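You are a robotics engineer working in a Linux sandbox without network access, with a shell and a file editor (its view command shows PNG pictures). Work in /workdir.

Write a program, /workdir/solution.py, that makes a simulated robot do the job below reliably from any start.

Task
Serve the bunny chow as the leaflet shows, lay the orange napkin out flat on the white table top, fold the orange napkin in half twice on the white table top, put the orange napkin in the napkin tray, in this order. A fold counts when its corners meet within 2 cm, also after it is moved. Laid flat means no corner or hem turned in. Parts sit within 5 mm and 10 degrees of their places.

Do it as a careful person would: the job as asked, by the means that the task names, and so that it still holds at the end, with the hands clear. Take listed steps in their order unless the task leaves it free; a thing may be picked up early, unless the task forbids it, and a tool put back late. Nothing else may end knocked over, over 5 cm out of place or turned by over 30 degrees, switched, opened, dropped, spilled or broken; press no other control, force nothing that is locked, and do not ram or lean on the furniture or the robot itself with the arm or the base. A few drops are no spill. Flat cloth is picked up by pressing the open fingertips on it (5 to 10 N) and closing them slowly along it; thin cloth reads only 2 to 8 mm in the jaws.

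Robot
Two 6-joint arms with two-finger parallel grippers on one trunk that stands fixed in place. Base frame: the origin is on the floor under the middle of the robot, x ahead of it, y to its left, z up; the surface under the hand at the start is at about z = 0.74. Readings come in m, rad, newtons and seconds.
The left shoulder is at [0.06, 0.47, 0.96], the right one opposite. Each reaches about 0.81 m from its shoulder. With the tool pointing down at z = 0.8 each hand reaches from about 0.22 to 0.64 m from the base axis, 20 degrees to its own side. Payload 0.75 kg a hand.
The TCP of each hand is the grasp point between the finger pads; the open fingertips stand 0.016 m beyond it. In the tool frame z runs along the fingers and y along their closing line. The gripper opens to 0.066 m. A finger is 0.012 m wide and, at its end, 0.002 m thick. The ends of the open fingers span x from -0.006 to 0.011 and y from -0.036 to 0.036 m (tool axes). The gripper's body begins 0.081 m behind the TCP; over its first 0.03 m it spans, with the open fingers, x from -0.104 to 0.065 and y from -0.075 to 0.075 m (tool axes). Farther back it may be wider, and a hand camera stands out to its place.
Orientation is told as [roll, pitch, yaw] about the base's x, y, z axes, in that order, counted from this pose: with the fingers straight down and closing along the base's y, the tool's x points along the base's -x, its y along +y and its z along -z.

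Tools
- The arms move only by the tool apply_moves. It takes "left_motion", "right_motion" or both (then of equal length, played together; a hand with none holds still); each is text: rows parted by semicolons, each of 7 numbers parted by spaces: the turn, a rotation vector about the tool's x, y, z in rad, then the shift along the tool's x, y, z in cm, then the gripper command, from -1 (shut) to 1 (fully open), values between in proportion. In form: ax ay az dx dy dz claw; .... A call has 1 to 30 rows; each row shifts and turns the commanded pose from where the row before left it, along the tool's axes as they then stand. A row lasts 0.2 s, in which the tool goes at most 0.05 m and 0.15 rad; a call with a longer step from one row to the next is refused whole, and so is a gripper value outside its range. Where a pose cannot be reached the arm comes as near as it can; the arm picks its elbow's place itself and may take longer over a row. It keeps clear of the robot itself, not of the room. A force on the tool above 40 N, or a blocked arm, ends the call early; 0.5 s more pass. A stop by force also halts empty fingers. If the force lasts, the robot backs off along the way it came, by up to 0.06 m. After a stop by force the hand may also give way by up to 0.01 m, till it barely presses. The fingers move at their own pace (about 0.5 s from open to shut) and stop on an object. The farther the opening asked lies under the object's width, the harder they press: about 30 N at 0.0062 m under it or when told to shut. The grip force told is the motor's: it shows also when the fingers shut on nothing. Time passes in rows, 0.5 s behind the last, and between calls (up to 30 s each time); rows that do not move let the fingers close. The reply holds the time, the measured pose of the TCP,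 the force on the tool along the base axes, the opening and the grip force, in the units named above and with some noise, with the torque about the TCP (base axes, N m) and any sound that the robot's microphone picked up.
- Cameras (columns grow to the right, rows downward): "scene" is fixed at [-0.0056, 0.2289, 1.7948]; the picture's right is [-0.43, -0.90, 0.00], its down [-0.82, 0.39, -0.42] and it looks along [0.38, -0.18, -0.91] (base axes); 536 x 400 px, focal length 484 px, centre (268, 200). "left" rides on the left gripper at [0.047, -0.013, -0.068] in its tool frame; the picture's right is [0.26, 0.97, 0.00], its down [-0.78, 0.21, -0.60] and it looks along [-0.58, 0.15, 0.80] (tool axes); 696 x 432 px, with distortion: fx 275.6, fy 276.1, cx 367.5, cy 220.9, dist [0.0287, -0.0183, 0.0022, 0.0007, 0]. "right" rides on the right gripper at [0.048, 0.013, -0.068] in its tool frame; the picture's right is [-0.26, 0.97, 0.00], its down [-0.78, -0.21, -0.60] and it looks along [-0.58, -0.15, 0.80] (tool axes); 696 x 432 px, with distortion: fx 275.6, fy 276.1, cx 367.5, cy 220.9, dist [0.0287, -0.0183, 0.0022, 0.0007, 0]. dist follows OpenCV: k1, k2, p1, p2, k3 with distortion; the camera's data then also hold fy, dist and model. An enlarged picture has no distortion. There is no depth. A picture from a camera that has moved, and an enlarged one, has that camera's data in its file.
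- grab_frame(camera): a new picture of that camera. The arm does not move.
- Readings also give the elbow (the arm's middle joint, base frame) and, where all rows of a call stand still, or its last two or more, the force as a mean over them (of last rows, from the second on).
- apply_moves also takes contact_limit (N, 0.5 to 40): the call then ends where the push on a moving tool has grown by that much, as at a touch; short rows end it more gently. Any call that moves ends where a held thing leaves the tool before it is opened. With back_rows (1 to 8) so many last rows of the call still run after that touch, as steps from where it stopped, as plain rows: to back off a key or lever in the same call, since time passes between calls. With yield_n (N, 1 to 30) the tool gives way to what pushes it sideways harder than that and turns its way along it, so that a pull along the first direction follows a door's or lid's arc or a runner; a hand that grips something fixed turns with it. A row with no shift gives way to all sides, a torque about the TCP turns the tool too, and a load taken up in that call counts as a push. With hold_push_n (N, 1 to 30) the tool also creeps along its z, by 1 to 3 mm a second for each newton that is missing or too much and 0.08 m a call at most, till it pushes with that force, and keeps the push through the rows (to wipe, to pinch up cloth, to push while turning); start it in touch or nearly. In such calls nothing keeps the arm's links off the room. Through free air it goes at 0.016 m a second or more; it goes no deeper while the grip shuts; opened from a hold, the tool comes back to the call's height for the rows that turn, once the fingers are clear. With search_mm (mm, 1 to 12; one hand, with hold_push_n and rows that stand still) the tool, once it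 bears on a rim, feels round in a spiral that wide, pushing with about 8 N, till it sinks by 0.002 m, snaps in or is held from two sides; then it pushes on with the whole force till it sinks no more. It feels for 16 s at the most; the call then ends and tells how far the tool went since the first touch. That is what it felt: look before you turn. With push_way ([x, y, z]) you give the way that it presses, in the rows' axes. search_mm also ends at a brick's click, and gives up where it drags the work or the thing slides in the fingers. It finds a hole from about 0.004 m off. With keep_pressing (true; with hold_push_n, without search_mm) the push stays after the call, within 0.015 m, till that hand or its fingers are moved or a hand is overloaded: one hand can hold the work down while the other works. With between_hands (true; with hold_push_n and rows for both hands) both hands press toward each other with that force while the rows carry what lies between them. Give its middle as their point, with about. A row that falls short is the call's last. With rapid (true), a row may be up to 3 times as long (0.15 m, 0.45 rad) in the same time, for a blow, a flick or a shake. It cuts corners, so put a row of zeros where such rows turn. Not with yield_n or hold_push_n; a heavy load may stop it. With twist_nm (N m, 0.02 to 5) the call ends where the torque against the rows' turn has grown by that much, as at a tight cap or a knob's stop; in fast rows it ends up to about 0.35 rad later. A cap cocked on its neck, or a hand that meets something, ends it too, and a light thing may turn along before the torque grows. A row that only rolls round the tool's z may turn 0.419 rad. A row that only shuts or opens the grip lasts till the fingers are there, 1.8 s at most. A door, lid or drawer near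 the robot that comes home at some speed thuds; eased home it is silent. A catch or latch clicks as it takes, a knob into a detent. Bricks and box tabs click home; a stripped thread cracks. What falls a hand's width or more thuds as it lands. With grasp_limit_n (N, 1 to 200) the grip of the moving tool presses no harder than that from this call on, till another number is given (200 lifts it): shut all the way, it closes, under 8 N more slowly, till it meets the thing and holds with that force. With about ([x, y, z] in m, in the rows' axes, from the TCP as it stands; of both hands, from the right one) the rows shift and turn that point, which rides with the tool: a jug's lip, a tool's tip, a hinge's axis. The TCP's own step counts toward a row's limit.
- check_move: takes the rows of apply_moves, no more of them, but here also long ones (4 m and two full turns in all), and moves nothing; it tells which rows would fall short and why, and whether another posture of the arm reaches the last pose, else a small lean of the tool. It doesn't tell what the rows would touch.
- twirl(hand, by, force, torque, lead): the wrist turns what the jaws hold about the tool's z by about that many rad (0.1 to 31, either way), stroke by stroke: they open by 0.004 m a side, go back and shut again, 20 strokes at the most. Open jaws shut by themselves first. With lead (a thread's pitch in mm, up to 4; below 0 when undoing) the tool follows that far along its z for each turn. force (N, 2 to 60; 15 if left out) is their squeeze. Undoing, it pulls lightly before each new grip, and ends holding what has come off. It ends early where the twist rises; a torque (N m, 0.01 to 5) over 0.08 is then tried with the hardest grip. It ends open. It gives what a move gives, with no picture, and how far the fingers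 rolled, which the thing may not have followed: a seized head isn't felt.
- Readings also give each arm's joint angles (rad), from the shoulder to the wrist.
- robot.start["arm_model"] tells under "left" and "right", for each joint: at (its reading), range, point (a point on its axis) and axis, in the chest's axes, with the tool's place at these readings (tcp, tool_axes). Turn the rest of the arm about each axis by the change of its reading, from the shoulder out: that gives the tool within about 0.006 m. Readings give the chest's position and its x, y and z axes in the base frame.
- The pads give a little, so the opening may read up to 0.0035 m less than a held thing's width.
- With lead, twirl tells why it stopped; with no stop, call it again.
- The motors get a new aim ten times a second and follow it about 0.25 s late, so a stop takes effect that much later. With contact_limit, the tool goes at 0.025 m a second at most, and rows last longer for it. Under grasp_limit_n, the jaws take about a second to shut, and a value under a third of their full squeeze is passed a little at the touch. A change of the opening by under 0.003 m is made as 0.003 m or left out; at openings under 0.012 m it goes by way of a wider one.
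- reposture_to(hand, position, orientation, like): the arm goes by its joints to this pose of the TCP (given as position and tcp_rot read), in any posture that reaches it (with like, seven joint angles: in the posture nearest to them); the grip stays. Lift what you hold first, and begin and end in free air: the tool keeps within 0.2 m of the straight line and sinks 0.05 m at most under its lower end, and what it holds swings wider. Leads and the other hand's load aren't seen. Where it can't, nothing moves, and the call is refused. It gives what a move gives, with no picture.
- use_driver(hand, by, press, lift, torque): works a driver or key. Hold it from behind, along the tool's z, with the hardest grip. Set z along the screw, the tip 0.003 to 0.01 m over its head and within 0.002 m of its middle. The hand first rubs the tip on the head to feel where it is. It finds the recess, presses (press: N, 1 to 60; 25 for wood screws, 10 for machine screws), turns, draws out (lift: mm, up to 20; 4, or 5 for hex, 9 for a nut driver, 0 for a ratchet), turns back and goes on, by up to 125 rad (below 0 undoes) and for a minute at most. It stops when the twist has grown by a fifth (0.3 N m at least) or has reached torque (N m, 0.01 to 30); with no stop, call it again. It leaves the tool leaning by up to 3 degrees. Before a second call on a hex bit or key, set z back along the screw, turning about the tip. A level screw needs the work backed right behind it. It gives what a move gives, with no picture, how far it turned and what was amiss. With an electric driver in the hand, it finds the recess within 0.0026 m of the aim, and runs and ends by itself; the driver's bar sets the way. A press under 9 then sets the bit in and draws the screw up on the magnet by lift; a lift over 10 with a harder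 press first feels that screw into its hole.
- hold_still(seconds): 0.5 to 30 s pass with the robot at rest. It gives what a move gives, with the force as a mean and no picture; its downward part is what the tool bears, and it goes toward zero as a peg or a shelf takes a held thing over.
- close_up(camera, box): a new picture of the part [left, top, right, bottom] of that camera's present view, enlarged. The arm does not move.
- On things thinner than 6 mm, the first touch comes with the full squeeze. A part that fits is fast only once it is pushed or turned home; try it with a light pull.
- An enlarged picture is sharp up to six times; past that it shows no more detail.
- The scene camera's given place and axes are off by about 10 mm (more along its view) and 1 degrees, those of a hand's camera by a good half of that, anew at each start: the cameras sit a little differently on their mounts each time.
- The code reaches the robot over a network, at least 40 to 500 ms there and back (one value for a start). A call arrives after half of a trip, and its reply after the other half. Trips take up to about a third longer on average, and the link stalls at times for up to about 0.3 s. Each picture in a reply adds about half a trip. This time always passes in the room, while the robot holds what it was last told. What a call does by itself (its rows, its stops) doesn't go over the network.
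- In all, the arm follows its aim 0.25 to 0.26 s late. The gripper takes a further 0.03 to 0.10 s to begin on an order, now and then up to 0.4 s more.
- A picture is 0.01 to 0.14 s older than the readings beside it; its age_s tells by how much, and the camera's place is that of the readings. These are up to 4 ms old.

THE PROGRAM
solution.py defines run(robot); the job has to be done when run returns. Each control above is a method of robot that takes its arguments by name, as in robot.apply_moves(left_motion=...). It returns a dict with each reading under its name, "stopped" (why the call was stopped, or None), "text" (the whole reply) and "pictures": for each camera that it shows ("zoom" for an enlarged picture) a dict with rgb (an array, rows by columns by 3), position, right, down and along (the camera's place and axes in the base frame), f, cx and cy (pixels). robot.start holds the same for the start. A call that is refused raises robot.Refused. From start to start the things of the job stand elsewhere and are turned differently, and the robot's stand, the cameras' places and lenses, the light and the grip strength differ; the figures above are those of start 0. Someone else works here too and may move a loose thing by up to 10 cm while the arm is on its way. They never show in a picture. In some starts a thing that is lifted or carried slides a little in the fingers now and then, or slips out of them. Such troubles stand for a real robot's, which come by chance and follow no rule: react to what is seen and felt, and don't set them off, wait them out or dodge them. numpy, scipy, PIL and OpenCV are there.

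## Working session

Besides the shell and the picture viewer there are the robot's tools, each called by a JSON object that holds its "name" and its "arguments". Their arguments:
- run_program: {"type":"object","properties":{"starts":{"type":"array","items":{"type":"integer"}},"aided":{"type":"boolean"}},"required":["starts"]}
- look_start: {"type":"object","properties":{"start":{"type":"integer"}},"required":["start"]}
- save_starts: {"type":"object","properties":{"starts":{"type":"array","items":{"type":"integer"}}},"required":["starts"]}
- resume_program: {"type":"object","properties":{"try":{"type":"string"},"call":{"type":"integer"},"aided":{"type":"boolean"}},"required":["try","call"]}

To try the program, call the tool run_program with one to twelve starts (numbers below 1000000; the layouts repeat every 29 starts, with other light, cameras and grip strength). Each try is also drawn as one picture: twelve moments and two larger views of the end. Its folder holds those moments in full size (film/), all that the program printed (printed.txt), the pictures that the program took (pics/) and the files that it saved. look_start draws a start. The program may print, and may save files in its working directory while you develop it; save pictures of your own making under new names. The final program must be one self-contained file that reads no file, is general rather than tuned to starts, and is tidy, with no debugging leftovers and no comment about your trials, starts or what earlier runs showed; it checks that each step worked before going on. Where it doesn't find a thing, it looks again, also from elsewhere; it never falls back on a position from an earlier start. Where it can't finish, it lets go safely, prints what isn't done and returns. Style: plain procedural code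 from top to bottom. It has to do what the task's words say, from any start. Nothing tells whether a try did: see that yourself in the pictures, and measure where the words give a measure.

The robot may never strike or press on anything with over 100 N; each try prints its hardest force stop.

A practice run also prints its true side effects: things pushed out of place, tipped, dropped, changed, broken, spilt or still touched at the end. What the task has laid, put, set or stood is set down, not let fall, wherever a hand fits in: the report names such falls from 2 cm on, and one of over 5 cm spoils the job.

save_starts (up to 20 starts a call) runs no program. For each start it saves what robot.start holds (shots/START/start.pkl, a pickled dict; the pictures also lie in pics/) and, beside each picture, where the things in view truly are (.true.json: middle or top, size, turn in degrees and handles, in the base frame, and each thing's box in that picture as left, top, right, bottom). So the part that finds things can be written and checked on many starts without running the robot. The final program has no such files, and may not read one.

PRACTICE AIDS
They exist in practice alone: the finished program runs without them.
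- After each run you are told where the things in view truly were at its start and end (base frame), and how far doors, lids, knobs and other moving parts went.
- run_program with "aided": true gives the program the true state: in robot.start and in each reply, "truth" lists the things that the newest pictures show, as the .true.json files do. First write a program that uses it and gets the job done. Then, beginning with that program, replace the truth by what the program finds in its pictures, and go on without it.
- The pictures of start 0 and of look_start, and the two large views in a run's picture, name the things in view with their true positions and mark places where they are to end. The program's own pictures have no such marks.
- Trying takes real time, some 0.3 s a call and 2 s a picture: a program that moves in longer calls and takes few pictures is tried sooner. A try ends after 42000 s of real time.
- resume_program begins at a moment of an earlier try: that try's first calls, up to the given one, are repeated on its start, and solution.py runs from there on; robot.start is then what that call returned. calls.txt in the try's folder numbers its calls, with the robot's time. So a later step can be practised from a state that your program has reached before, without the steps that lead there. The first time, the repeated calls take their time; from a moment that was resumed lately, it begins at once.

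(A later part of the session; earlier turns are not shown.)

```bash
cd /workdir; cat src/p4_room.py; cat dev_hooks.py; cat e9.py
```

```text
# ---------------------------------------------------------------- keeping clear

# The hand's body as boxes of (x from, x to, half y, back from, back to), counted from the fingertips.
HAND_BOXES = ((-0.04, 0.028, 0.078, 0.088, 0.122), (0.028, 0.062, 0.024, 0.085, 0.11),
              (-0.12, -0.04, 0.027, 0.11, 0.155), (-0.043, 0.025, 0.04, 0.13, 0.21))
DECK_FRONT, DECK_TOP = 0.165, 0.89


def hand_points(opening):
    """Points on the hand's surface in the tool's axes, the fingers' ends left out."""
    points = [(x, sign * (opening / 2 + y), -back) for back in (0.008, 0.018, 0.03, 0.045, 0.06, 0.075)
              for x in (-0.005 - 0.4 * back, 0.0, 0.005 + 0.26 * back)
              for y in (0.09 * back, 0.002 + min(0.42 * back, 0.028)) for sign in (-1, 1)]
    for low, high, half, *backs in HAND_BOXES:
        points += [(x, y, -back) for x in np.linspace(low, high, 3) for y in np.linspace(-half, half, 2 + int(half / 0.015))
                   for back in backs]
    return np.array(points)


def clearance(poses, points, skip=()):
    """For each pose, how near these points of the hand come to anything."""
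    points = poses[..., None, :3] + points @ np.swapaxes(attitude(poses), -1, -2)
    gaps = [points[..., 2] - TABLE + 0.012, np.maximum(points[..., 0] - DECK_FRONT + 0.01, points[..., 2] - DECK_TOP)]
    gaps += [np.maximum(*distance_to(name, points)) for name in PLACE if name in SIZE and name not in skip]
    if "leaflet" in PLACE:
        aside = np.abs(own_frame(PLACE["leaflet"], points)[..., 1]) - LEAFLET_HALF
        gaps.append(np.max([0.9 * before_leaflet(points), aside, points[..., 2] - TABLE - LEAFLET_HEIGHT], 0) - 0.004)
    return np.min(gaps, 0).min(-1)


def unwound(hand, poses):
    """These poses, with each yaw on the turn that the wrist can take."""
    poses, outward = np.array(poses, float), bearing(hand, poses)
    poses[..., 5] = outward + wrap(poses[..., 5] - outward)
    return poses


def strain(hand, poses):
    """0 where the arm is at ease, rising to 1 near its limits and to 100 beyond them."""
    q = joints_for(hand, poses)
    room = np.minimum(q - JOINT_LOW, JOINT_HIGH - q).min(-1)
    return np.where(reachable(hand, poses), np.maximum(np.clip(1 - room / 0.2, 0, 1), np.clip(2 - q[..., 2] / 0.4, 0, 1)), 100.0)


def backed(poses, by):
    """These poses, drawn back along the fingers."""
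    poses = np.array(poses, float)
    poses[..., :3] -= by * attitude(poses)[..., 2]
    return poses


def combinations(*choices):
    return np.stack(np.meshgrid(*choices, indexing="ij"), -1).reshape(-1, len(choices))


def travel(hand, goal, opening=None, load=None, skip=(), pace=0.03):
    """Go to a pose over whatever lies between; load holds points of what the hand carries."""
    start = ARM[hand]["goal"]
    points = np.vstack([hand_points(OPENING if load is None else gap(hand)), [[0, 0, 0]] if load is None else load])
    best = (-1.0, None)
    for height, pull in combinations(max(start[2], goal[2]) + np.arange(0, 0.15, 0.015), [0.0, 0.1]):
        first, last = np.r_[start[:2], height, start[3:]], np.r_[goal[:2], height, goal[3:]]
        middle = (first + last) / 2
        middle[0] = max(middle[0] - pull, min(middle[0], 0.32))
        room = clearance(np.vstack([np.linspace(first, middle, 12)[1:], np.linspace(middle, last, 12)[:-1]]), points, skip).min()
        if room > best[0] + 0.003:
            best = (room, [first, middle, last, goal] if pull else [first, last, goal])
        if room > 0.028:
            break
    return glide({hand: best[1]}, pace, opening)


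def park(hand):
    if length(ARM[hand]["goal"] - rest_pose(hand)) > 0.01:
        travel(hand, rest_pose(hand))


def view_pose(hand, target, distance, yaw=None):
    """A clear pose from which the hand's camera looks down on this point as steeply as it can."""
    target = at_height(target, TABLE)
    yaw = bearing(hand, target) / 2 if yaw is None else yaw
    angles = combinations([-0.3, 0.0, 0.3], np.arange(-0.7, 0.55, 0.1), yaw + np.arange(-1.2, 1.3, 0.3))
    poses = unwound(hand, aim_camera(hand, target, distance, angles))
    eyes, _ = camera_at(hand, poses[:, :3], attitude(poses), ARM[hand]["fault"])
    cost = (length(unit(eyes - target)[:, :2]) * 3 + np.abs(angles[:, 0]) + np.abs(angles[:, 2] - yaw) * 0.4 + strain(hand, poses)
            + 50 * (clearance(poses, hand_points(OPENING)) < 0.035) + 50 * (poses[:, 2] < TABLE + 0.09))
    return poses[cost.argmin()]


def nearer_hand(point):
    return "left" if point[1] > 0.05 else "right"


def look_at(hand, target, distance, **carrying):
    park(other(hand))
    travel(hand, view_pose(hand, target, distance), **(carrying or {"opening": OPENING}))
    return look(hand)


# ---------------------------------------------------------------- touching down

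def push_felt(hand):
    return JOB["reply"][hand + "_wrist_force"][2] - ARM[hand]["idle"]


def lower(poses, heights):
    """Come down to these poses through these heights, noting at the first what force is felt in free air."""
    for step, height in enumerate(heights):
        creep({hand: raised(pose, height) for hand, pose in poses.items()}, pace=0.012)
        if not step:
            for hand in poses:
                ARM[hand]["idle"] = JOB["reply"][hand + "_wrist_force"][2]


def press(hands, force, deepest=0.004):
    """Lean the shoulders on until the hands push down with this force, or have sunk that far below their goals."""
    for _ in range(8):
        weak = [hand for hand in hands if push_felt(hand) < force - 1 and where(hand)[2] > ARM[hand]["goal"][2] - deepest]
        if not weak:
            return
        for hand in weak:
            ARM[hand]["lead"][1] += np.clip((force - push_felt(hand)) / 700, 0.002, 0.012)
        play({hand: [np.r_[ARM[hand]["goal"], ARM[hand]["opening"]]] * 2 for hand in weak})


# ---- development hooks
import pickle as _pk, time as _time, copy as _copy, os as _os
np.set_printoptions(precision=4, suppress=True, linewidth=170)
_LOG = []
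_DEV = dict(calls=0, n=0, truth={})
_mv = make_view
def make_view(hand, picture):
    v = _mv(hand, picture)
    _LOG.append(dict(hand=hand, picture=picture, reply={k: x for k, x in JOB['reply'].items() if k != 'pictures'}, arm=_copy.deepcopy(ARM), place=_copy.deepcopy(PLACE), level=dict(LEVEL), tag=JOB.get('tag'), truth=_copy.deepcopy(_DEV['truth']), call=_DEV['calls']))
    v['n'] = len(_LOG) - 1
    return v
class _Proxy:
    def __init__(s, r):
        s.r = r; s.start = r.start; s.Refused = r.Refused; s.note(r.start)
    def note(s, reply):
        for t in reply.get('truth', []): _DEV['truth'][t['name']] = t
    def __getattr__(s, k):
        f = getattr(s.r, k)
        def g(**a):
            r = f(**a); _DEV['calls'] += 1; s.note(r)
            if k == 'apply_moves' and (r['stopped'] or any(' hand' in q for q in r)): print('   [%d] stop:' % _DEV['calls'], r['stopped'], [(q, r[q]) for q in r if ' hand' in q])
            return r
        return g
_begin = begin
def begin(robot):
    _begin(_Proxy(robot))
def truth(name):
    for k, t in _DEV['truth'].items():
        if name in k and 'centre' in t: return t
def checkpoint(tag):
    print('checkpoint', tag, 'call', _DEV['calls'], 'time', JOB['reply']['time'])
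    _pk.dump(dict(arm=ARM, place=PLACE, level=LEVEL, dev=_DEV, job={k: v for k, v in JOB.items() if k != 'robot'}), open('ck_%s.pkl' % tag, 'wb'))
def restore(robot, run, tag):
    d = _pk.load(open('/workdir/runs/%s/ck_%s.pkl' % (run, tag), 'rb'))
    ARM.update(d['arm']); [a.setdefault('trail', TRAIL.copy()) for a in ARM.values()]; PLACE.update(d['place']); LEVEL.update(d.get('level', {})); JOB.update(d['job']); _DEV.update(d['dev']); JOB['robot'] = _Proxy(robot)
def dump():
    _pk.dump(dict(log=_LOG, jl=_JL, arm=ARM, place=PLACE, start=JOB['robot'].start, job={k: v for k, v in JOB.items() if k not in ('robot', 'reply')}), open('log.pkl', 'wb'))
def st(tag='', hands=HANDS):
    r = JOB['reply']
    print(tag, 't', r['time'], *['%s %s F%s gap %.4f g%.0f' % (h[0], where(h).round(4), r[h + '_wrist_force'], gap(h), r[h + '_grasp_force']) for h in hands])
def snap(name, cam='scene', at=None, rad=0.3):
    r = JOB['robot']
    if cam == 'scene' and at is not None:
        if 'scene' not in _DEV: _DEV['scene'] = {k: v for k, v in r.grab_frame(camera='scene')['pictures']['scene'].items() if k != 'rgb'}
        p = _DEV['scene']; l = (np.asarray(at) - p['position']) @ camera_axes(p); u, v = l[:2] / l[2] * p['f'] + [p['cx'], p['cy']]; s = rad * p['f'] / l[2]
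        p = r.close_up(camera='scene', box=[int(max(0, u - s * 1.34)), int(max(0, v - s)), int(min(536, u + s * 1.34)), int(min(400, v + s))])['pictures']['zoom']
    elif cam == 'scene': p = r.grab_frame(camera=cam)['pictures'][cam]
    else: p = r.grab_frame(camera=cam)['pictures'][cam]; make_view(cam, p)
    _DEV['n'] += 1
    cv2.imwrite('x%02d_%s.png' % (_DEV['n'], name), p['rgb'][..., ::-1])
def nap(tag=''):
    n = truth('orange napkin'); C = np.array(n['own_corners'])
    print(tag, 'nap', n['own_corners'], n['lies_open'], n['top_z'], np.round([np.linalg.norm(C[a] - C[(a + 1) % 4]) for a in range(4)], 3), {k: v for k, v in n.items() if k not in ('own_corners', 'lies_open', 'top_z', 'box', 'name', 'corners', 'centre')}); return C
def topmap(name, views, c, rad=.22, marks=()):
    pts = at_height(grid(np.asarray(c[:2]) - rad, np.asarray(c[:2]) + rad, rad / 320), TABLE)
    im = np.dstack([from_above(views, [np.where(v['free'], v['rgb'][..., k] / v['white'][k] * 200, np.nan).astype(np.float32) for v in views], pts) for k in (2, 1, 0)])
    im = np.ascontiguousarray(np.clip(np.nan_to_num(im), 0, 255).astype(np.uint8)[::-1, ::-1])
    px = lambda p: (int((c[1] + rad - p[1]) * 320 / rad), int((c[0] + rad - p[0]) * 320 / rad))
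    for x in np.arange(0, .9, .1):
        for y in np.arange(-.7, .8, .1): cv2.drawMarker(im, px((x, y)), (255, 0, 0), 0, 7)
    cv2.putText(im, '%.2f %.2f' % tuple(c[:2]), (500, 630), 0, .6, (255, 0, 0), 2)
    t = truth('orange napkin')
    for i, p in enumerate(t['own_corners'] if t else []): cv2.circle(im, px(p), 3, (0, 255, 0), -1); cv2.putText(im, str(i), px(p), 0, .6, (0, 160, 0), 2)
    for p in marks: cv2.circle(im, px(p), 5, (255, 0, 255), 1)
    _DEV['n'] += 1; cv2.imwrite('x%02d_%s.png' % (_DEV['n'], name), im)
_NM={'loaf':'curry','plug':'plug','spoon':'spoon','chutney':'chutney','carrot':'carrot','raita':'raita'}
def seat_truth(n):
    b,t=truth('board'),truth(_NM[n]);B=np.r_[b['centre'][:2],np.radians(b['yaw'])]
    print('   TRUE',n,((own_frame(B,np.array(t['centre']))-SEATS[n][:2])*1e3).round(1),'yaw',round(np.degrees(wrap(np.radians(t['yaw'])-B[2],PERIOD.get(n,1e-9)))),'tilt',t['tilt'],t['foot_top_z'])
_JL = []
_play0 = play
def play(paths, **o):
    q0 = {h: (inverse(h, *ARM[h]['aim']), read_joints(h)) for h in paths}
    cm = {h: joints_for(h, np.asarray(p)[:, :6]) + ARM[h]['lead'] for h, p in paths.items()}
    r = _play0(paths, **o)
    for h in paths: _JL.append(dict(hand=h, c0=q0[h][0], q0=q0[h][1], cmd=cm[h], q=read_joints(h), ok=r, o=o, call=_DEV['calls'], tag=JOB.get('tag'), F=JOB['reply'][h + '_wrist_force'], gap=gap(h)))
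    return r
import builtins as _b
def say(*a): _b.print(*a); print(*a)
def print(*a, **k):
    with open('dev.txt', 'a') as f: _b.print(*a, **k, file=f)
def run(robot):
    begin(robot)
    try:
        for h in HANDS: ARM[h]['drifted']=True; renew_aim(h)
        vs=survey(0.0) or survey(0.03)
        find_things(vs[:6]);print('edge',JOB['edge'],_DEV['truth'].get('white table top'))
        checkpoint('survey')
        draw_out_board()
        for k,n in enumerate(SEATS):
            JOB['tag']=n;JOB['err']=.0015*way(k*2.+robot.start['left_position'][0]*1e3)*(n!='plug')
            r=serve(n);print(n,r,JOB['reply']['time'])
            if not r: break
            JOB['done'].append(n)
        checkpoint('served');say(JOB['done'],_DEV['calls'])
    finally: dump()
```

```bash
cd /workdir; cat src/p5_serve.py
```

```text
# ---------------------------------------------------------------- finding things

def find_cloth(views, low, high, step=0.003):
    """The outline of the largest piece of orange cloth in this area."""
    points = at_height(grid(low, high, step), TABLE + 0.002)
    mask = np.nan_to_num(from_above(views, [likeness(view, "cloth") for view in views], points)) > 0.5
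    for name in PLACE:
        if name in PATCH:
            mask &= distance_to(name, points)[0] > 0
    mask = cv2.morphologyEx(mask.astype(np.uint8), cv2.MORPH_OPEN, np.ones((3, 3), np.uint8))
    loops = cv2.findContours(mask, cv2.RETR_EXTERNAL, cv2.CHAIN_APPROX_NONE)[0]
    loop = max(loops, key=cv2.contourArea, default=None)
    if loop is None or cv2.contourArea(loop) * step ** 2 < 0.007:
        return None
    return points[loop[:, 0, 1], loop[:, 0, 0], :2]


def find_table_edge(views):
    """Where the table top begins, on the robot's side."""
    points = at_height(grid((0.1, -0.4), (0.45, 0.4), 0.003), TABLE)
    share = np.nan_to_num(from_above(views, [likeness(view, "table") for view in views], points)).mean(1)
    return points[np.argmax(share > 0.6 * share.max()), 0, 0]


def find_things(views):
    """Find the leaflet, the table's edge, the loose parts and the napkin in pictures of the whole table."""
    if "leaflet" not in PLACE:
        place, score = find_leaflet(views)
        if score > 0.25:
            PLACE["leaflet"] = place
    JOB["edge"] = find_table_edge(views)
    loose = [name for name in SEATS if name not in JOB["done"]]
    for name in loose:
        PLACE.pop(name, None)
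        LEVEL.pop(name, None)
    for name in loose:
        place, score = spot(views, name, (0.15, -0.75), (0.75, 0.4), avoid=[thing for thing in PLACE if thing in PATCH])
        if score > 0.35:
            PLACE[name] = place
    JOB["cloth"] = find_cloth(views, (0.15, -0.4), (0.8, 0.7))
    if JOB["cloth"] is not None:
        PLACE["heap"] = np.r_[JOB["cloth"].mean(0), 0.0]


def look_for(name):
    """Search for a part that is not where it was: first around there, then all over the table."""
    if name in PLACE:
        view = look_at(nearer_hand(PLACE[name]), PLACE[name], 0.3)
        measure(view, "board", 0.0)
        for level in (0.0, BOARD_TOP):
            LEVEL[name] = level
            if measure(view, name, 0.14, tilt=0.1) and (distance_to("board", at_height(PLACE[name], 0.0))[0] < 0) == (level > 0):
                return True
    for shift in (0.03, -0.04):
        for hand in HANDS:
            travel(hand, overview_poses(hand, shift * SIDE[hand])[0])
        find_things(overview(HANDS, shift))
        if name in PLACE and measure(look_at(nearer_hand(PLACE[name]), PLACE[name], 0.22), name, 0.04):
            return True
    return False


# ---------------------------------------------------------------- planning the grasps

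GRIP = {"loaf": 9, "plug": 6, "chutney": 20, "carrot": 20, "raita": 20, "spoon": 20}
HOVER = 0.05


def seat_of(name):
    """Where a part belongs, as [x, y, yaw]; the plug goes by the loaf that it closes."""
    if name == "plug":
        return PLACE["loaf"]
    return np.r_[laid(SEATS[name][:2], PLACE["board"]), PLACE["board"][2]]


def grasps_of(name):
    """Ways to hold a part, as rows of the hand's pose in the part's frame and the width held."""
    pitches, across = np.arange(-0.8, 0.81, 0.1), [-np.pi / 2, np.pi / 2]
    if name == "loaf":
        return combinations([0], [0], [0.04], [-0.07, 0, 0.07], pitches, across, [0.058])
    if name == "plug":
        return np.vstack([combinations([0], [0], [0.0155], [-0.12, 0, 0.12], pitches, yaws, [width])
                          for yaws, width in ((across, 0.04), ([0, np.pi], 0.056))])
    if name == "spoon":
        return combinations([-0.04, -0.028, -0.015, 0.0], [0], [0.0028], [-0.2, 0, 0.2], pitches[2:-2], [0, np.pi], [0.011])
    return combinations([0], [0], [0.017], [0], pitches, np.arange(24) * np.pi / 12, [0.0415])


def wide_enough(width):
    return np.minimum(OPENING, width + np.where(width < 0.02, 0.013, 0.02))


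def holding_poses(hand, grasps, places, level):
    xy = places[..., :2] + grasps[..., :1] * way(places[..., 2])
    angles = grasps[..., 3:6] + places[..., 2:] * [0, 0, 1]
    return unwound(hand, np.concatenate([at_height(xy, TABLE + level + grasps[..., 2]), angles], -1))


def awkwardness(hand, poses, openings, skip):
    """The cost of working at these poses: 100 or more where they are out of reach or touch something."""
    cost = np.maximum(strain(hand, poses), strain(hand, backed(poses, HOVER)) / 2) + strain(hand, raised(poses, HOVER)) // 100 * 2
    cost[cost >= 50] = 200.0
    for opening in np.unique(openings):
        these = (cost < 50) & (openings == opening)
        room = np.minimum(*(clearance(p[these], hand_points(opening), skip) for p in (poses, backed(poses, 0.025))))
        cost[these] += np.clip(1 - room / 0.014, 0, 9) ** 2 * 6 + 100 * (room < 0)
    return cost


def seat_choices(name):
    """Rows of the turns about the vertical, and about the spoon's handle, that a part may have over its seat."""
    turns = np.arange(0, 2 * np.pi, PERIOD.get(name, np.pi / 12))
    return combinations(turns, np.arange(-0.4, 0.41, 0.1) if name == "spoon" else [0.0])


def seat_costs(hand, name, grasps):
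    """For each of these grasps and each seat choice, the cost of putting the part in its seat."""
    costs = []
    for yaw, roll in seat_choices(name):
        poses = holding_poses(hand, grasps, seat_of(name) + [0, 0, yaw], SEATS[name][2] + 0.004 * (name == "spoon"))
        poses[:, 3] += roll * np.cos(grasps[:, 5])
        costs.append(awkwardness(hand, poses, grasps[:, 6] + 0.007, (name, "board") + ("loaf",) * (name == "plug")) + 5 * abs(roll))
    return np.array(costs).T


def lean_costs(hand, grasps):
    return 6 * np.abs(grasps[:, 3]) + 2 * np.abs(grasps[:, 4]) + (hand == "left") + (grasps[:, 6] == 0.056)


def pick_choices(hand, name):
    """The best grasps for a part where it lies, and their costs."""
    grasps, level = grasps_of(name), LEVEL.get(name, 0.0)
    under = ["board"] * (level > 0) + ["loaf"] * (level > 0.03)
    poses = holding_poses(hand, grasps, PLACE[name], level)
    cost = awkwardness(hand, poses, wide_enough(grasps[:, 6]), [name] + under) + lean_costs(hand, grasps)
    best = np.argsort(cost)[:60]
    return grasps[best], cost[best]


def plan_part(name):
    """The cost, hand and grasp of the best way to take a part straight to its seat."""
    plans = []
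    for hand in HANDS:
        grasps, cost = pick_choices(hand, name)
        cost = cost + seat_costs(hand, name, grasps).min(1)
        plans.append((cost.min(), hand, grasps[cost.argmin()], None))
    return min(plans, key=lambda plan: plan[0])


def plan_relay(name):
    """The cost, hand, grasp and free place for a part that must be put down and taken anew on its way."""
    steps = np.arange(-0.175, 0.18, 0.025)
    places = PLACE[name] + combinations(steps, steps, np.arange(12) * np.pi / 6)
    points = at_height(places[:, None, :2] + np.linspace(-1, 1, 3)[:, None] * SIZE[name][0] * way(places[:, None, 2]), TABLE)
    room = [distance_to(thing, points)[0] for thing in PLACE if thing in SIZE and thing != name] + [points[..., 0] - JOB["edge"]]
    if JOB["cloth"] is not None:
        room.append(length(points[..., None, :2] - JOB["cloth"][::4]).min(-1))
    room = np.min(room, axis=(0, 2)) - SIZE[name][1]
    places, onward = places[room > 0.015], []
    for hand in HANDS:
        grasps = grasps_of(name)[grasps_of(name)[:, 5] < np.pi + 0.1]
        cost = seat_costs(hand, name, grasps).min(1) + lean_costs(hand, grasps)
        onward += [cost[i] + 2 * strain(hand, holding_poses(hand, grasps[i], places, 0.0)) for i in np.argsort(cost)[:40]]
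    onward = np.min(onward, 0) + 60 * np.maximum(0.05 - room[room > 0.015], 0)
    plans = [(200.0, None, None, None)]
    for hand in HANDS:
        for grasp, cost in list(zip(*pick_choices(hand, name)))[:8]:
            few = np.argsort(onward + strain(hand, holding_poses(hand, grasp, places, 0.0)))[:30]
            poses = holding_poses(hand, grasp, places[few], 0.0)
            cost = cost + onward[few] + awkwardness(hand, poses, np.full(len(few), grasp[6] + 0.01), [name])
            plans.append((cost.min(), hand, grasp, places[few[cost.argmin()]]))
    return min(plans, key=lambda plan: plan[0])


# ---------------------------------------------------------------- serving

def draw_out_board():
    """If a seat lies too near the robot's deck, grip the board between two hollows and draw it out a little."""
    start = PLACE["board"]
    for pull in (0.0, 0.015, 0.03, 0.042):
        PLACE["board"] = start + [pull, 0, 0]
        upright = {name: grasps_of(name)[np.abs(grasps_of(name)[:, 3:5]).sum(1) < 0.01] for name in ("loaf", "chutney", "spoon")}
        if all(min(seat_costs(hand, name, grasps[:12]).min() for hand in HANDS) < 1.2 for name, grasps in upright.items()):
            break
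    PLACE["board"] = start
    if not pull:
        return
    hand = "right"
    measure(look_at(hand, start, 0.3), "board", 0.14)
    pairs = np.array([(seat_of(a)[:2], seat_of(b)[:2]) for a in DISHES for b in DISHES if a != b])
    poses = unwound(hand, np.c_[at_height(pairs.mean(1), TABLE + 0.0105), np.zeros((6, 2)), heading(pairs[:, 0] - pairs[:, 1]) + np.pi / 2])
    pose = poses[(awkwardness(hand, poses, np.full(6, 0.056), ["board"]) - poses[:, 0]).argmin()]
    travel(hand, raised(pose, 0.04), 0.056)
    lower({hand: pose}, [0.02, 0.008, 0.0])
    set_opening([hand], 0.0, grasp_limit_n=25)
    set_opening([hand], 0.0)
    print('   board grip', gap(hand), pull)
    creep({hand: pose + [pull, 0, 0, 0, 0, 0]}, pace=0.005)
    let_go(hand, 0.04)
    measure(look_at(hand, start + [pull, 0, 0], 0.3), "board", 0.06)
    print('   board', PLACE['board'] - start)


def let_go(hand, width):
    """Open the fingers and draw back; where they catch in a hollow, ease them out of it first."""
    opening = min(OPENING, width + 0.008)
    for _ in range(3):
        set_opening([hand], opening, 2)
        if gap(hand) < opening - 0.003:
            set_opening([hand], opening, 2)
        if gap(hand) > opening - 0.003:
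            break
        print('   CAUGHT', gap(hand))
        set_opening([hand], gap(hand) - 0.003)
        creep({hand: raised(where(hand), 0.005)})
    glide({hand: backed(ARM[hand]["goal"], HOVER + 0.02)}, pace=0.012)
    renew_aim(hand)


def pick_up(name, hand, grasp):
    """Take a part with this grasp.  Gives its origin and axes in the tool's frame, or None."""
    planned = holding_poses(hand, grasp, PLACE[name], LEVEL.get(name, 0.0))
    above = SIZE[name][3] - grasp[2]
    park(other(hand))
    travel(hand, backed(planned, HOVER + above), OPENING)
    fit = measure(look(hand), name, 0.03, tilt=0.1 if LEVEL.get(name) else 0.008)
    if not fit:
        look_for(name)
        return None
    pose = holding_poses(hand, grasp, PLACE[name], LEVEL.get(name, 0.0))
    if length(pose[:2] - planned[:2]) > 0.015 or abs(pose[5] - planned[5]) > 0.25:
        return None
    glide({hand: backed(pose, above + 0.024)}, pace=0.012, opening=wide_enough(grasp[6]))
    for back in (above + 0.012, above / 4 + 0.003, 0.0):
        creep({hand: backed(pose, back)})
    trim([hand], 0.002, 2)
    set_opening([hand], 0.0, grasp_limit_n=GRIP[name])
    set_opening([hand], 0.0)
    print('   grip', name, hand, grasp.round(2), gap(hand), JOB['reply'][hand + '_grasp_force'], ((where(hand) - pose) * 1e3).round(1)[:3])
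    if not 0.7 * grasp[6] - 0.003 < gap(hand) < grasp[6] + 0.005:
        let_go(hand, grasp[6])
        return None
    now = where(hand)
    origin, axes = attitude(now).T @ (body_of(name)[1] - now[:3]), attitude(now).T @ fit["axes"]
    origin[1] = -grasp[2] * axes[1, 2]
    LEVEL.pop(name, None)
    glide({hand: raised(pose, 0.035)}, pace=0.012)
    return origin, axes


def pose_for(hand, hold, place, level, roll=0.0):
    """The hand's pose at which what it holds is at this place."""
    axes, pivot = turn(2, place[2]) @ turn(0, roll), np.array([0, 0, 0.006])
    tool = axes @ hold[1].T
    return make_pose(hand, at_height(place, TABLE + level) + pivot - axes @ pivot - tool @ hold[0], tool)


def see_held(view, name, hold, width):
    """Fit the part between the fingers, which squash the bread.  Gives its origin and axes in the tool's frame."""
    tip, tool = view["tool"]
    closing = np.abs(hold[1][1])
    squash = 1 - closing ** 2 * (1 - view["gap"] / width) * (name in ("loaf", "plug"))
    fits = [fit_shape(view, lambda eye: edges_of(name, eye / squash) * np.r_[squash, squash, 1, 1, 1],
                      tip + tool @ (hold[0] + shift), tool @ hold[1], np.r_[0.004 - 0.003 * closing, 0.015 + 0.05 * closing],
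                      reaches=(16, 10, 6, 4, 3))
            for shift in ([0, 0, 0], [0, 0, 0.007], [0.005, 0, 0], [-0.005, 0, 0])]
    fit = max(fits, key=lambda fit: fit["met"] * (1.15 if fit is fits[0] else 1))
    print('   held', name, fit['met'], round(fit['share'], 2), ((tool.T @ (fit["origin"] - tip) - hold[0]) * 1e3).round(1), np.degrees(spin_of(tool.T @ fit['axes'] @ hold[1].T)).round(1))
    return (tool.T @ (fit["origin"] - tip), tool.T @ fit["axes"]) if fit["share"] > 0.45 and fit["met"] > 20 else hold


def held_body(view, name, hold):
    tip, tool = view["tool"]
    return [(name, tip + tool @ hold[0], tool @ hold[1])]


def load_of(name, hold):
    """What travel() has to know of a held part."""
    points = np.vstack([at_height(loop[::4], z) for rings in BODIES[name] for loop, z in rings])
    return dict(load=hold[0] + points @ hold[1].T, skip=[name], pace=0.025)


def has_lost(hand, name, grasp):
    """True if the part has left the fingers; it is then thought to lie under them."""
    if gap(hand) > grasp[6] / 2:
        return False
    print('   LOST', name, where(hand))
    PLACE[name] = np.r_[where(hand)[:2], PLACE[name][2]]
    glide({hand: raised(where(hand), 0.03)})
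    renew_aim(hand)
    look_for(name)
    return True


def wiggle(hand):
    """Circle the fingertips from the wrist, so that a part that rests on the rim of its seat slips in."""
    pose, steps = ARM[hand]["goal"], np.arange(1, 19)
    arm = attitude(pose)[:, 2] * (WRIST + TIP[2])
    swings = [spin(at_height(size * way(angle), 0.0)) for size, angle in zip(np.interp(steps, [0, 9, 16, 18], [0.012, 0.028, 0.028, 0]), steps * 0.85)]
    play({hand: [np.r_[make_pose(hand, pose[:3] + swing @ arm - arm, swing @ attitude(pose)), 0.0] for swing in swings]})


def see_board_past(hand, name, hold):
    """Measure the board, looking past the part in the hand."""
    for aside in (0.12, -0.12, 0.0):
        view = look_at(hand, PLACE["board"][:2] + [0, aside], 0.28, **load_of(name, hold))
        held = held_body(view, name, hold)
        fit = measure(view, "board", 0.0, held) or measure(view, "board", 0.14, held)
        if fit:
            return fit
    return None


def put_in_seat(name, hand, grasp, hold):
    """Carry the held part over its seat, aim it by sight and set it down.  False if it is lost on the way."""
    seen = None
    for _ in range(3):
        yaw, roll = seat_choices(name)[seat_costs(hand, name, grasp[None])[0].argmin()]
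        planned = pose_for(hand, hold, seat_of(name) + [0, 0, yaw], SEATS[name][2], roll)
        travel(hand, raised(planned, 0.05), **load_of(name, hold))
        if has_lost(hand, name, grasp):
            return False
        view = look(hand)
        hold = see_held(view, name, hold, grasp[6])
        seen = measure(view, "board", 0.0, held_body(view, name, hold)) or seen
        if name == "plug":
            seen = measure(view, "loaf", 0.0, held_body(view, name, hold)) or seen
        pose = pose_for(hand, hold, seat_of(name) + [0, 0, yaw], SEATS[name][2], roll)
        print('   aim', ((pose - planned) * 1e3).round(1), seen and (seen['met'], round(float(seen['share']), 2)))
        if not seen:
            seen = see_board_past(hand, name, hold)
        elif length(pose[:2] - planned[:2]) < 0.015:
            break
    pose[:2] += JOB.get('err', 0)
    # The fingertips stay above the rim of the seat.
    rim = TABLE + (SEATS["loaf"][2] + SIZE["loaf"][3] + 0.005 if name == "plug" else BOARD_TOP)
    pose[2] = max(pose[2], rim)
    lower({hand: pose}, [0.03, 0.02, 0.012])
    trim([hand], 0.0007)
    if has_lost(hand, name, grasp):
        return False
    for height in (0.006, 0.0015):
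        creep({hand: raised(pose, height)})
    if name != "plug":
        press([hand], 3.0, 0.007)
        print('   pressed', ((where(hand) - pose) * 1e3).round(1)[:3], round(push_felt(hand), 1), end='')
        wiggle(hand)
    print('   end', ((where(hand) - pose) * 1e3).round(1)[:3], round(push_felt(hand), 1))
    LEVEL[name], PLACE[name] = SEATS[name][2], seat_of(name) + [0, 0, yaw]
    let_go(hand, grasp[6])
    return True


def put_aside(name, hand, grasp, hold, place):
    pose = pose_for(hand, hold, place, 0.0)
    travel(hand, raised(pose, 0.03), **load_of(name, hold))
    if not has_lost(hand, name, grasp):
        lower({hand: pose}, [0.012, 0.002])
        press([hand], 2.0, 0.01)
        PLACE[name] = place
        let_go(hand, grasp[6])


def misfit(hand, name):
    """Look at a part on the board.  Under 1 if it sits well in its seat."""
    set_opening([hand], OPENING)
    for distance in (0.0, 0.2, 0.27):
        view = look_at(hand, seat_of(name), distance) if distance else look(hand)
        base = measure(view, "board", distance / 5)
        if name == "plug":
            base = measure(view, "loaf", 0.0)
            PLACE[name][:2] = PLACE["loaf"][:2]
        fit = measure(view, name, 0.0, tilt=0.008 if name == "plug" else 0.15)
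        if base and fit:
            turned = wrap(PLACE[name][2] - seat_of(name)[2], PERIOD.get(name, 1e-9))
            high = (fit["origin"][2] - base["origin"][2] - SEATS[name][2]) * (name != "plug")
            print('   seen', (own_frame(seat_of(name), PLACE[name]) * 1e3).round(1), 'yaw %.1f high %.1f tilt %.1f share %.2f' % (np.degrees(turned), high * 1e3, np.degrees(np.arccos(fit['axes'][2, 2])), fit['share']), distance)
            return max(length(PLACE[name][:2] - seat_of(name)[:2]) / 0.0033, abs(turned) / 0.1, high / 0.0028,
                       length(fit["axes"][:2, 2]) / (0.1 if name == "spoon" else 0.055))
    look_for(name)
    return 9.0


def serve(name):
    """Bring one part to its seat.  True once it is seen to sit there."""
    puts = 0
    for _ in range(12):
        if name not in PLACE and not look_for(name):
            return False
        part, (cost, hand, grasp, place) = name, plan_part(name)
        if cost > 12:
            cost, hand, grasp, place = min(plan_relay(name), (cost + 2, hand, grasp, place), key=lambda plan: plan[0])
        neighbours = [thing for thing in SEATS if thing in PLACE and thing != name and thing not in JOB["done"]]
        if cost > 100 and neighbours:
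            part = min(neighbours, key=lambda thing: length(PLACE[thing][:2] - PLACE[name][:2]))
            cost, hand, grasp, place = plan_relay(part)
        if cost > 100:
            return False
        hold = pick_up(part, hand, grasp)
        if hold and place is not None:
            put_aside(part, hand, grasp, hold, place)
        elif hold and put_in_seat(name, hand, grasp, hold):
            puts += 1
            r = misfit(hand, name); seat_truth(name)
            if r < (1.0 if puts < 3 else 1.8):
                return True
    return False
```

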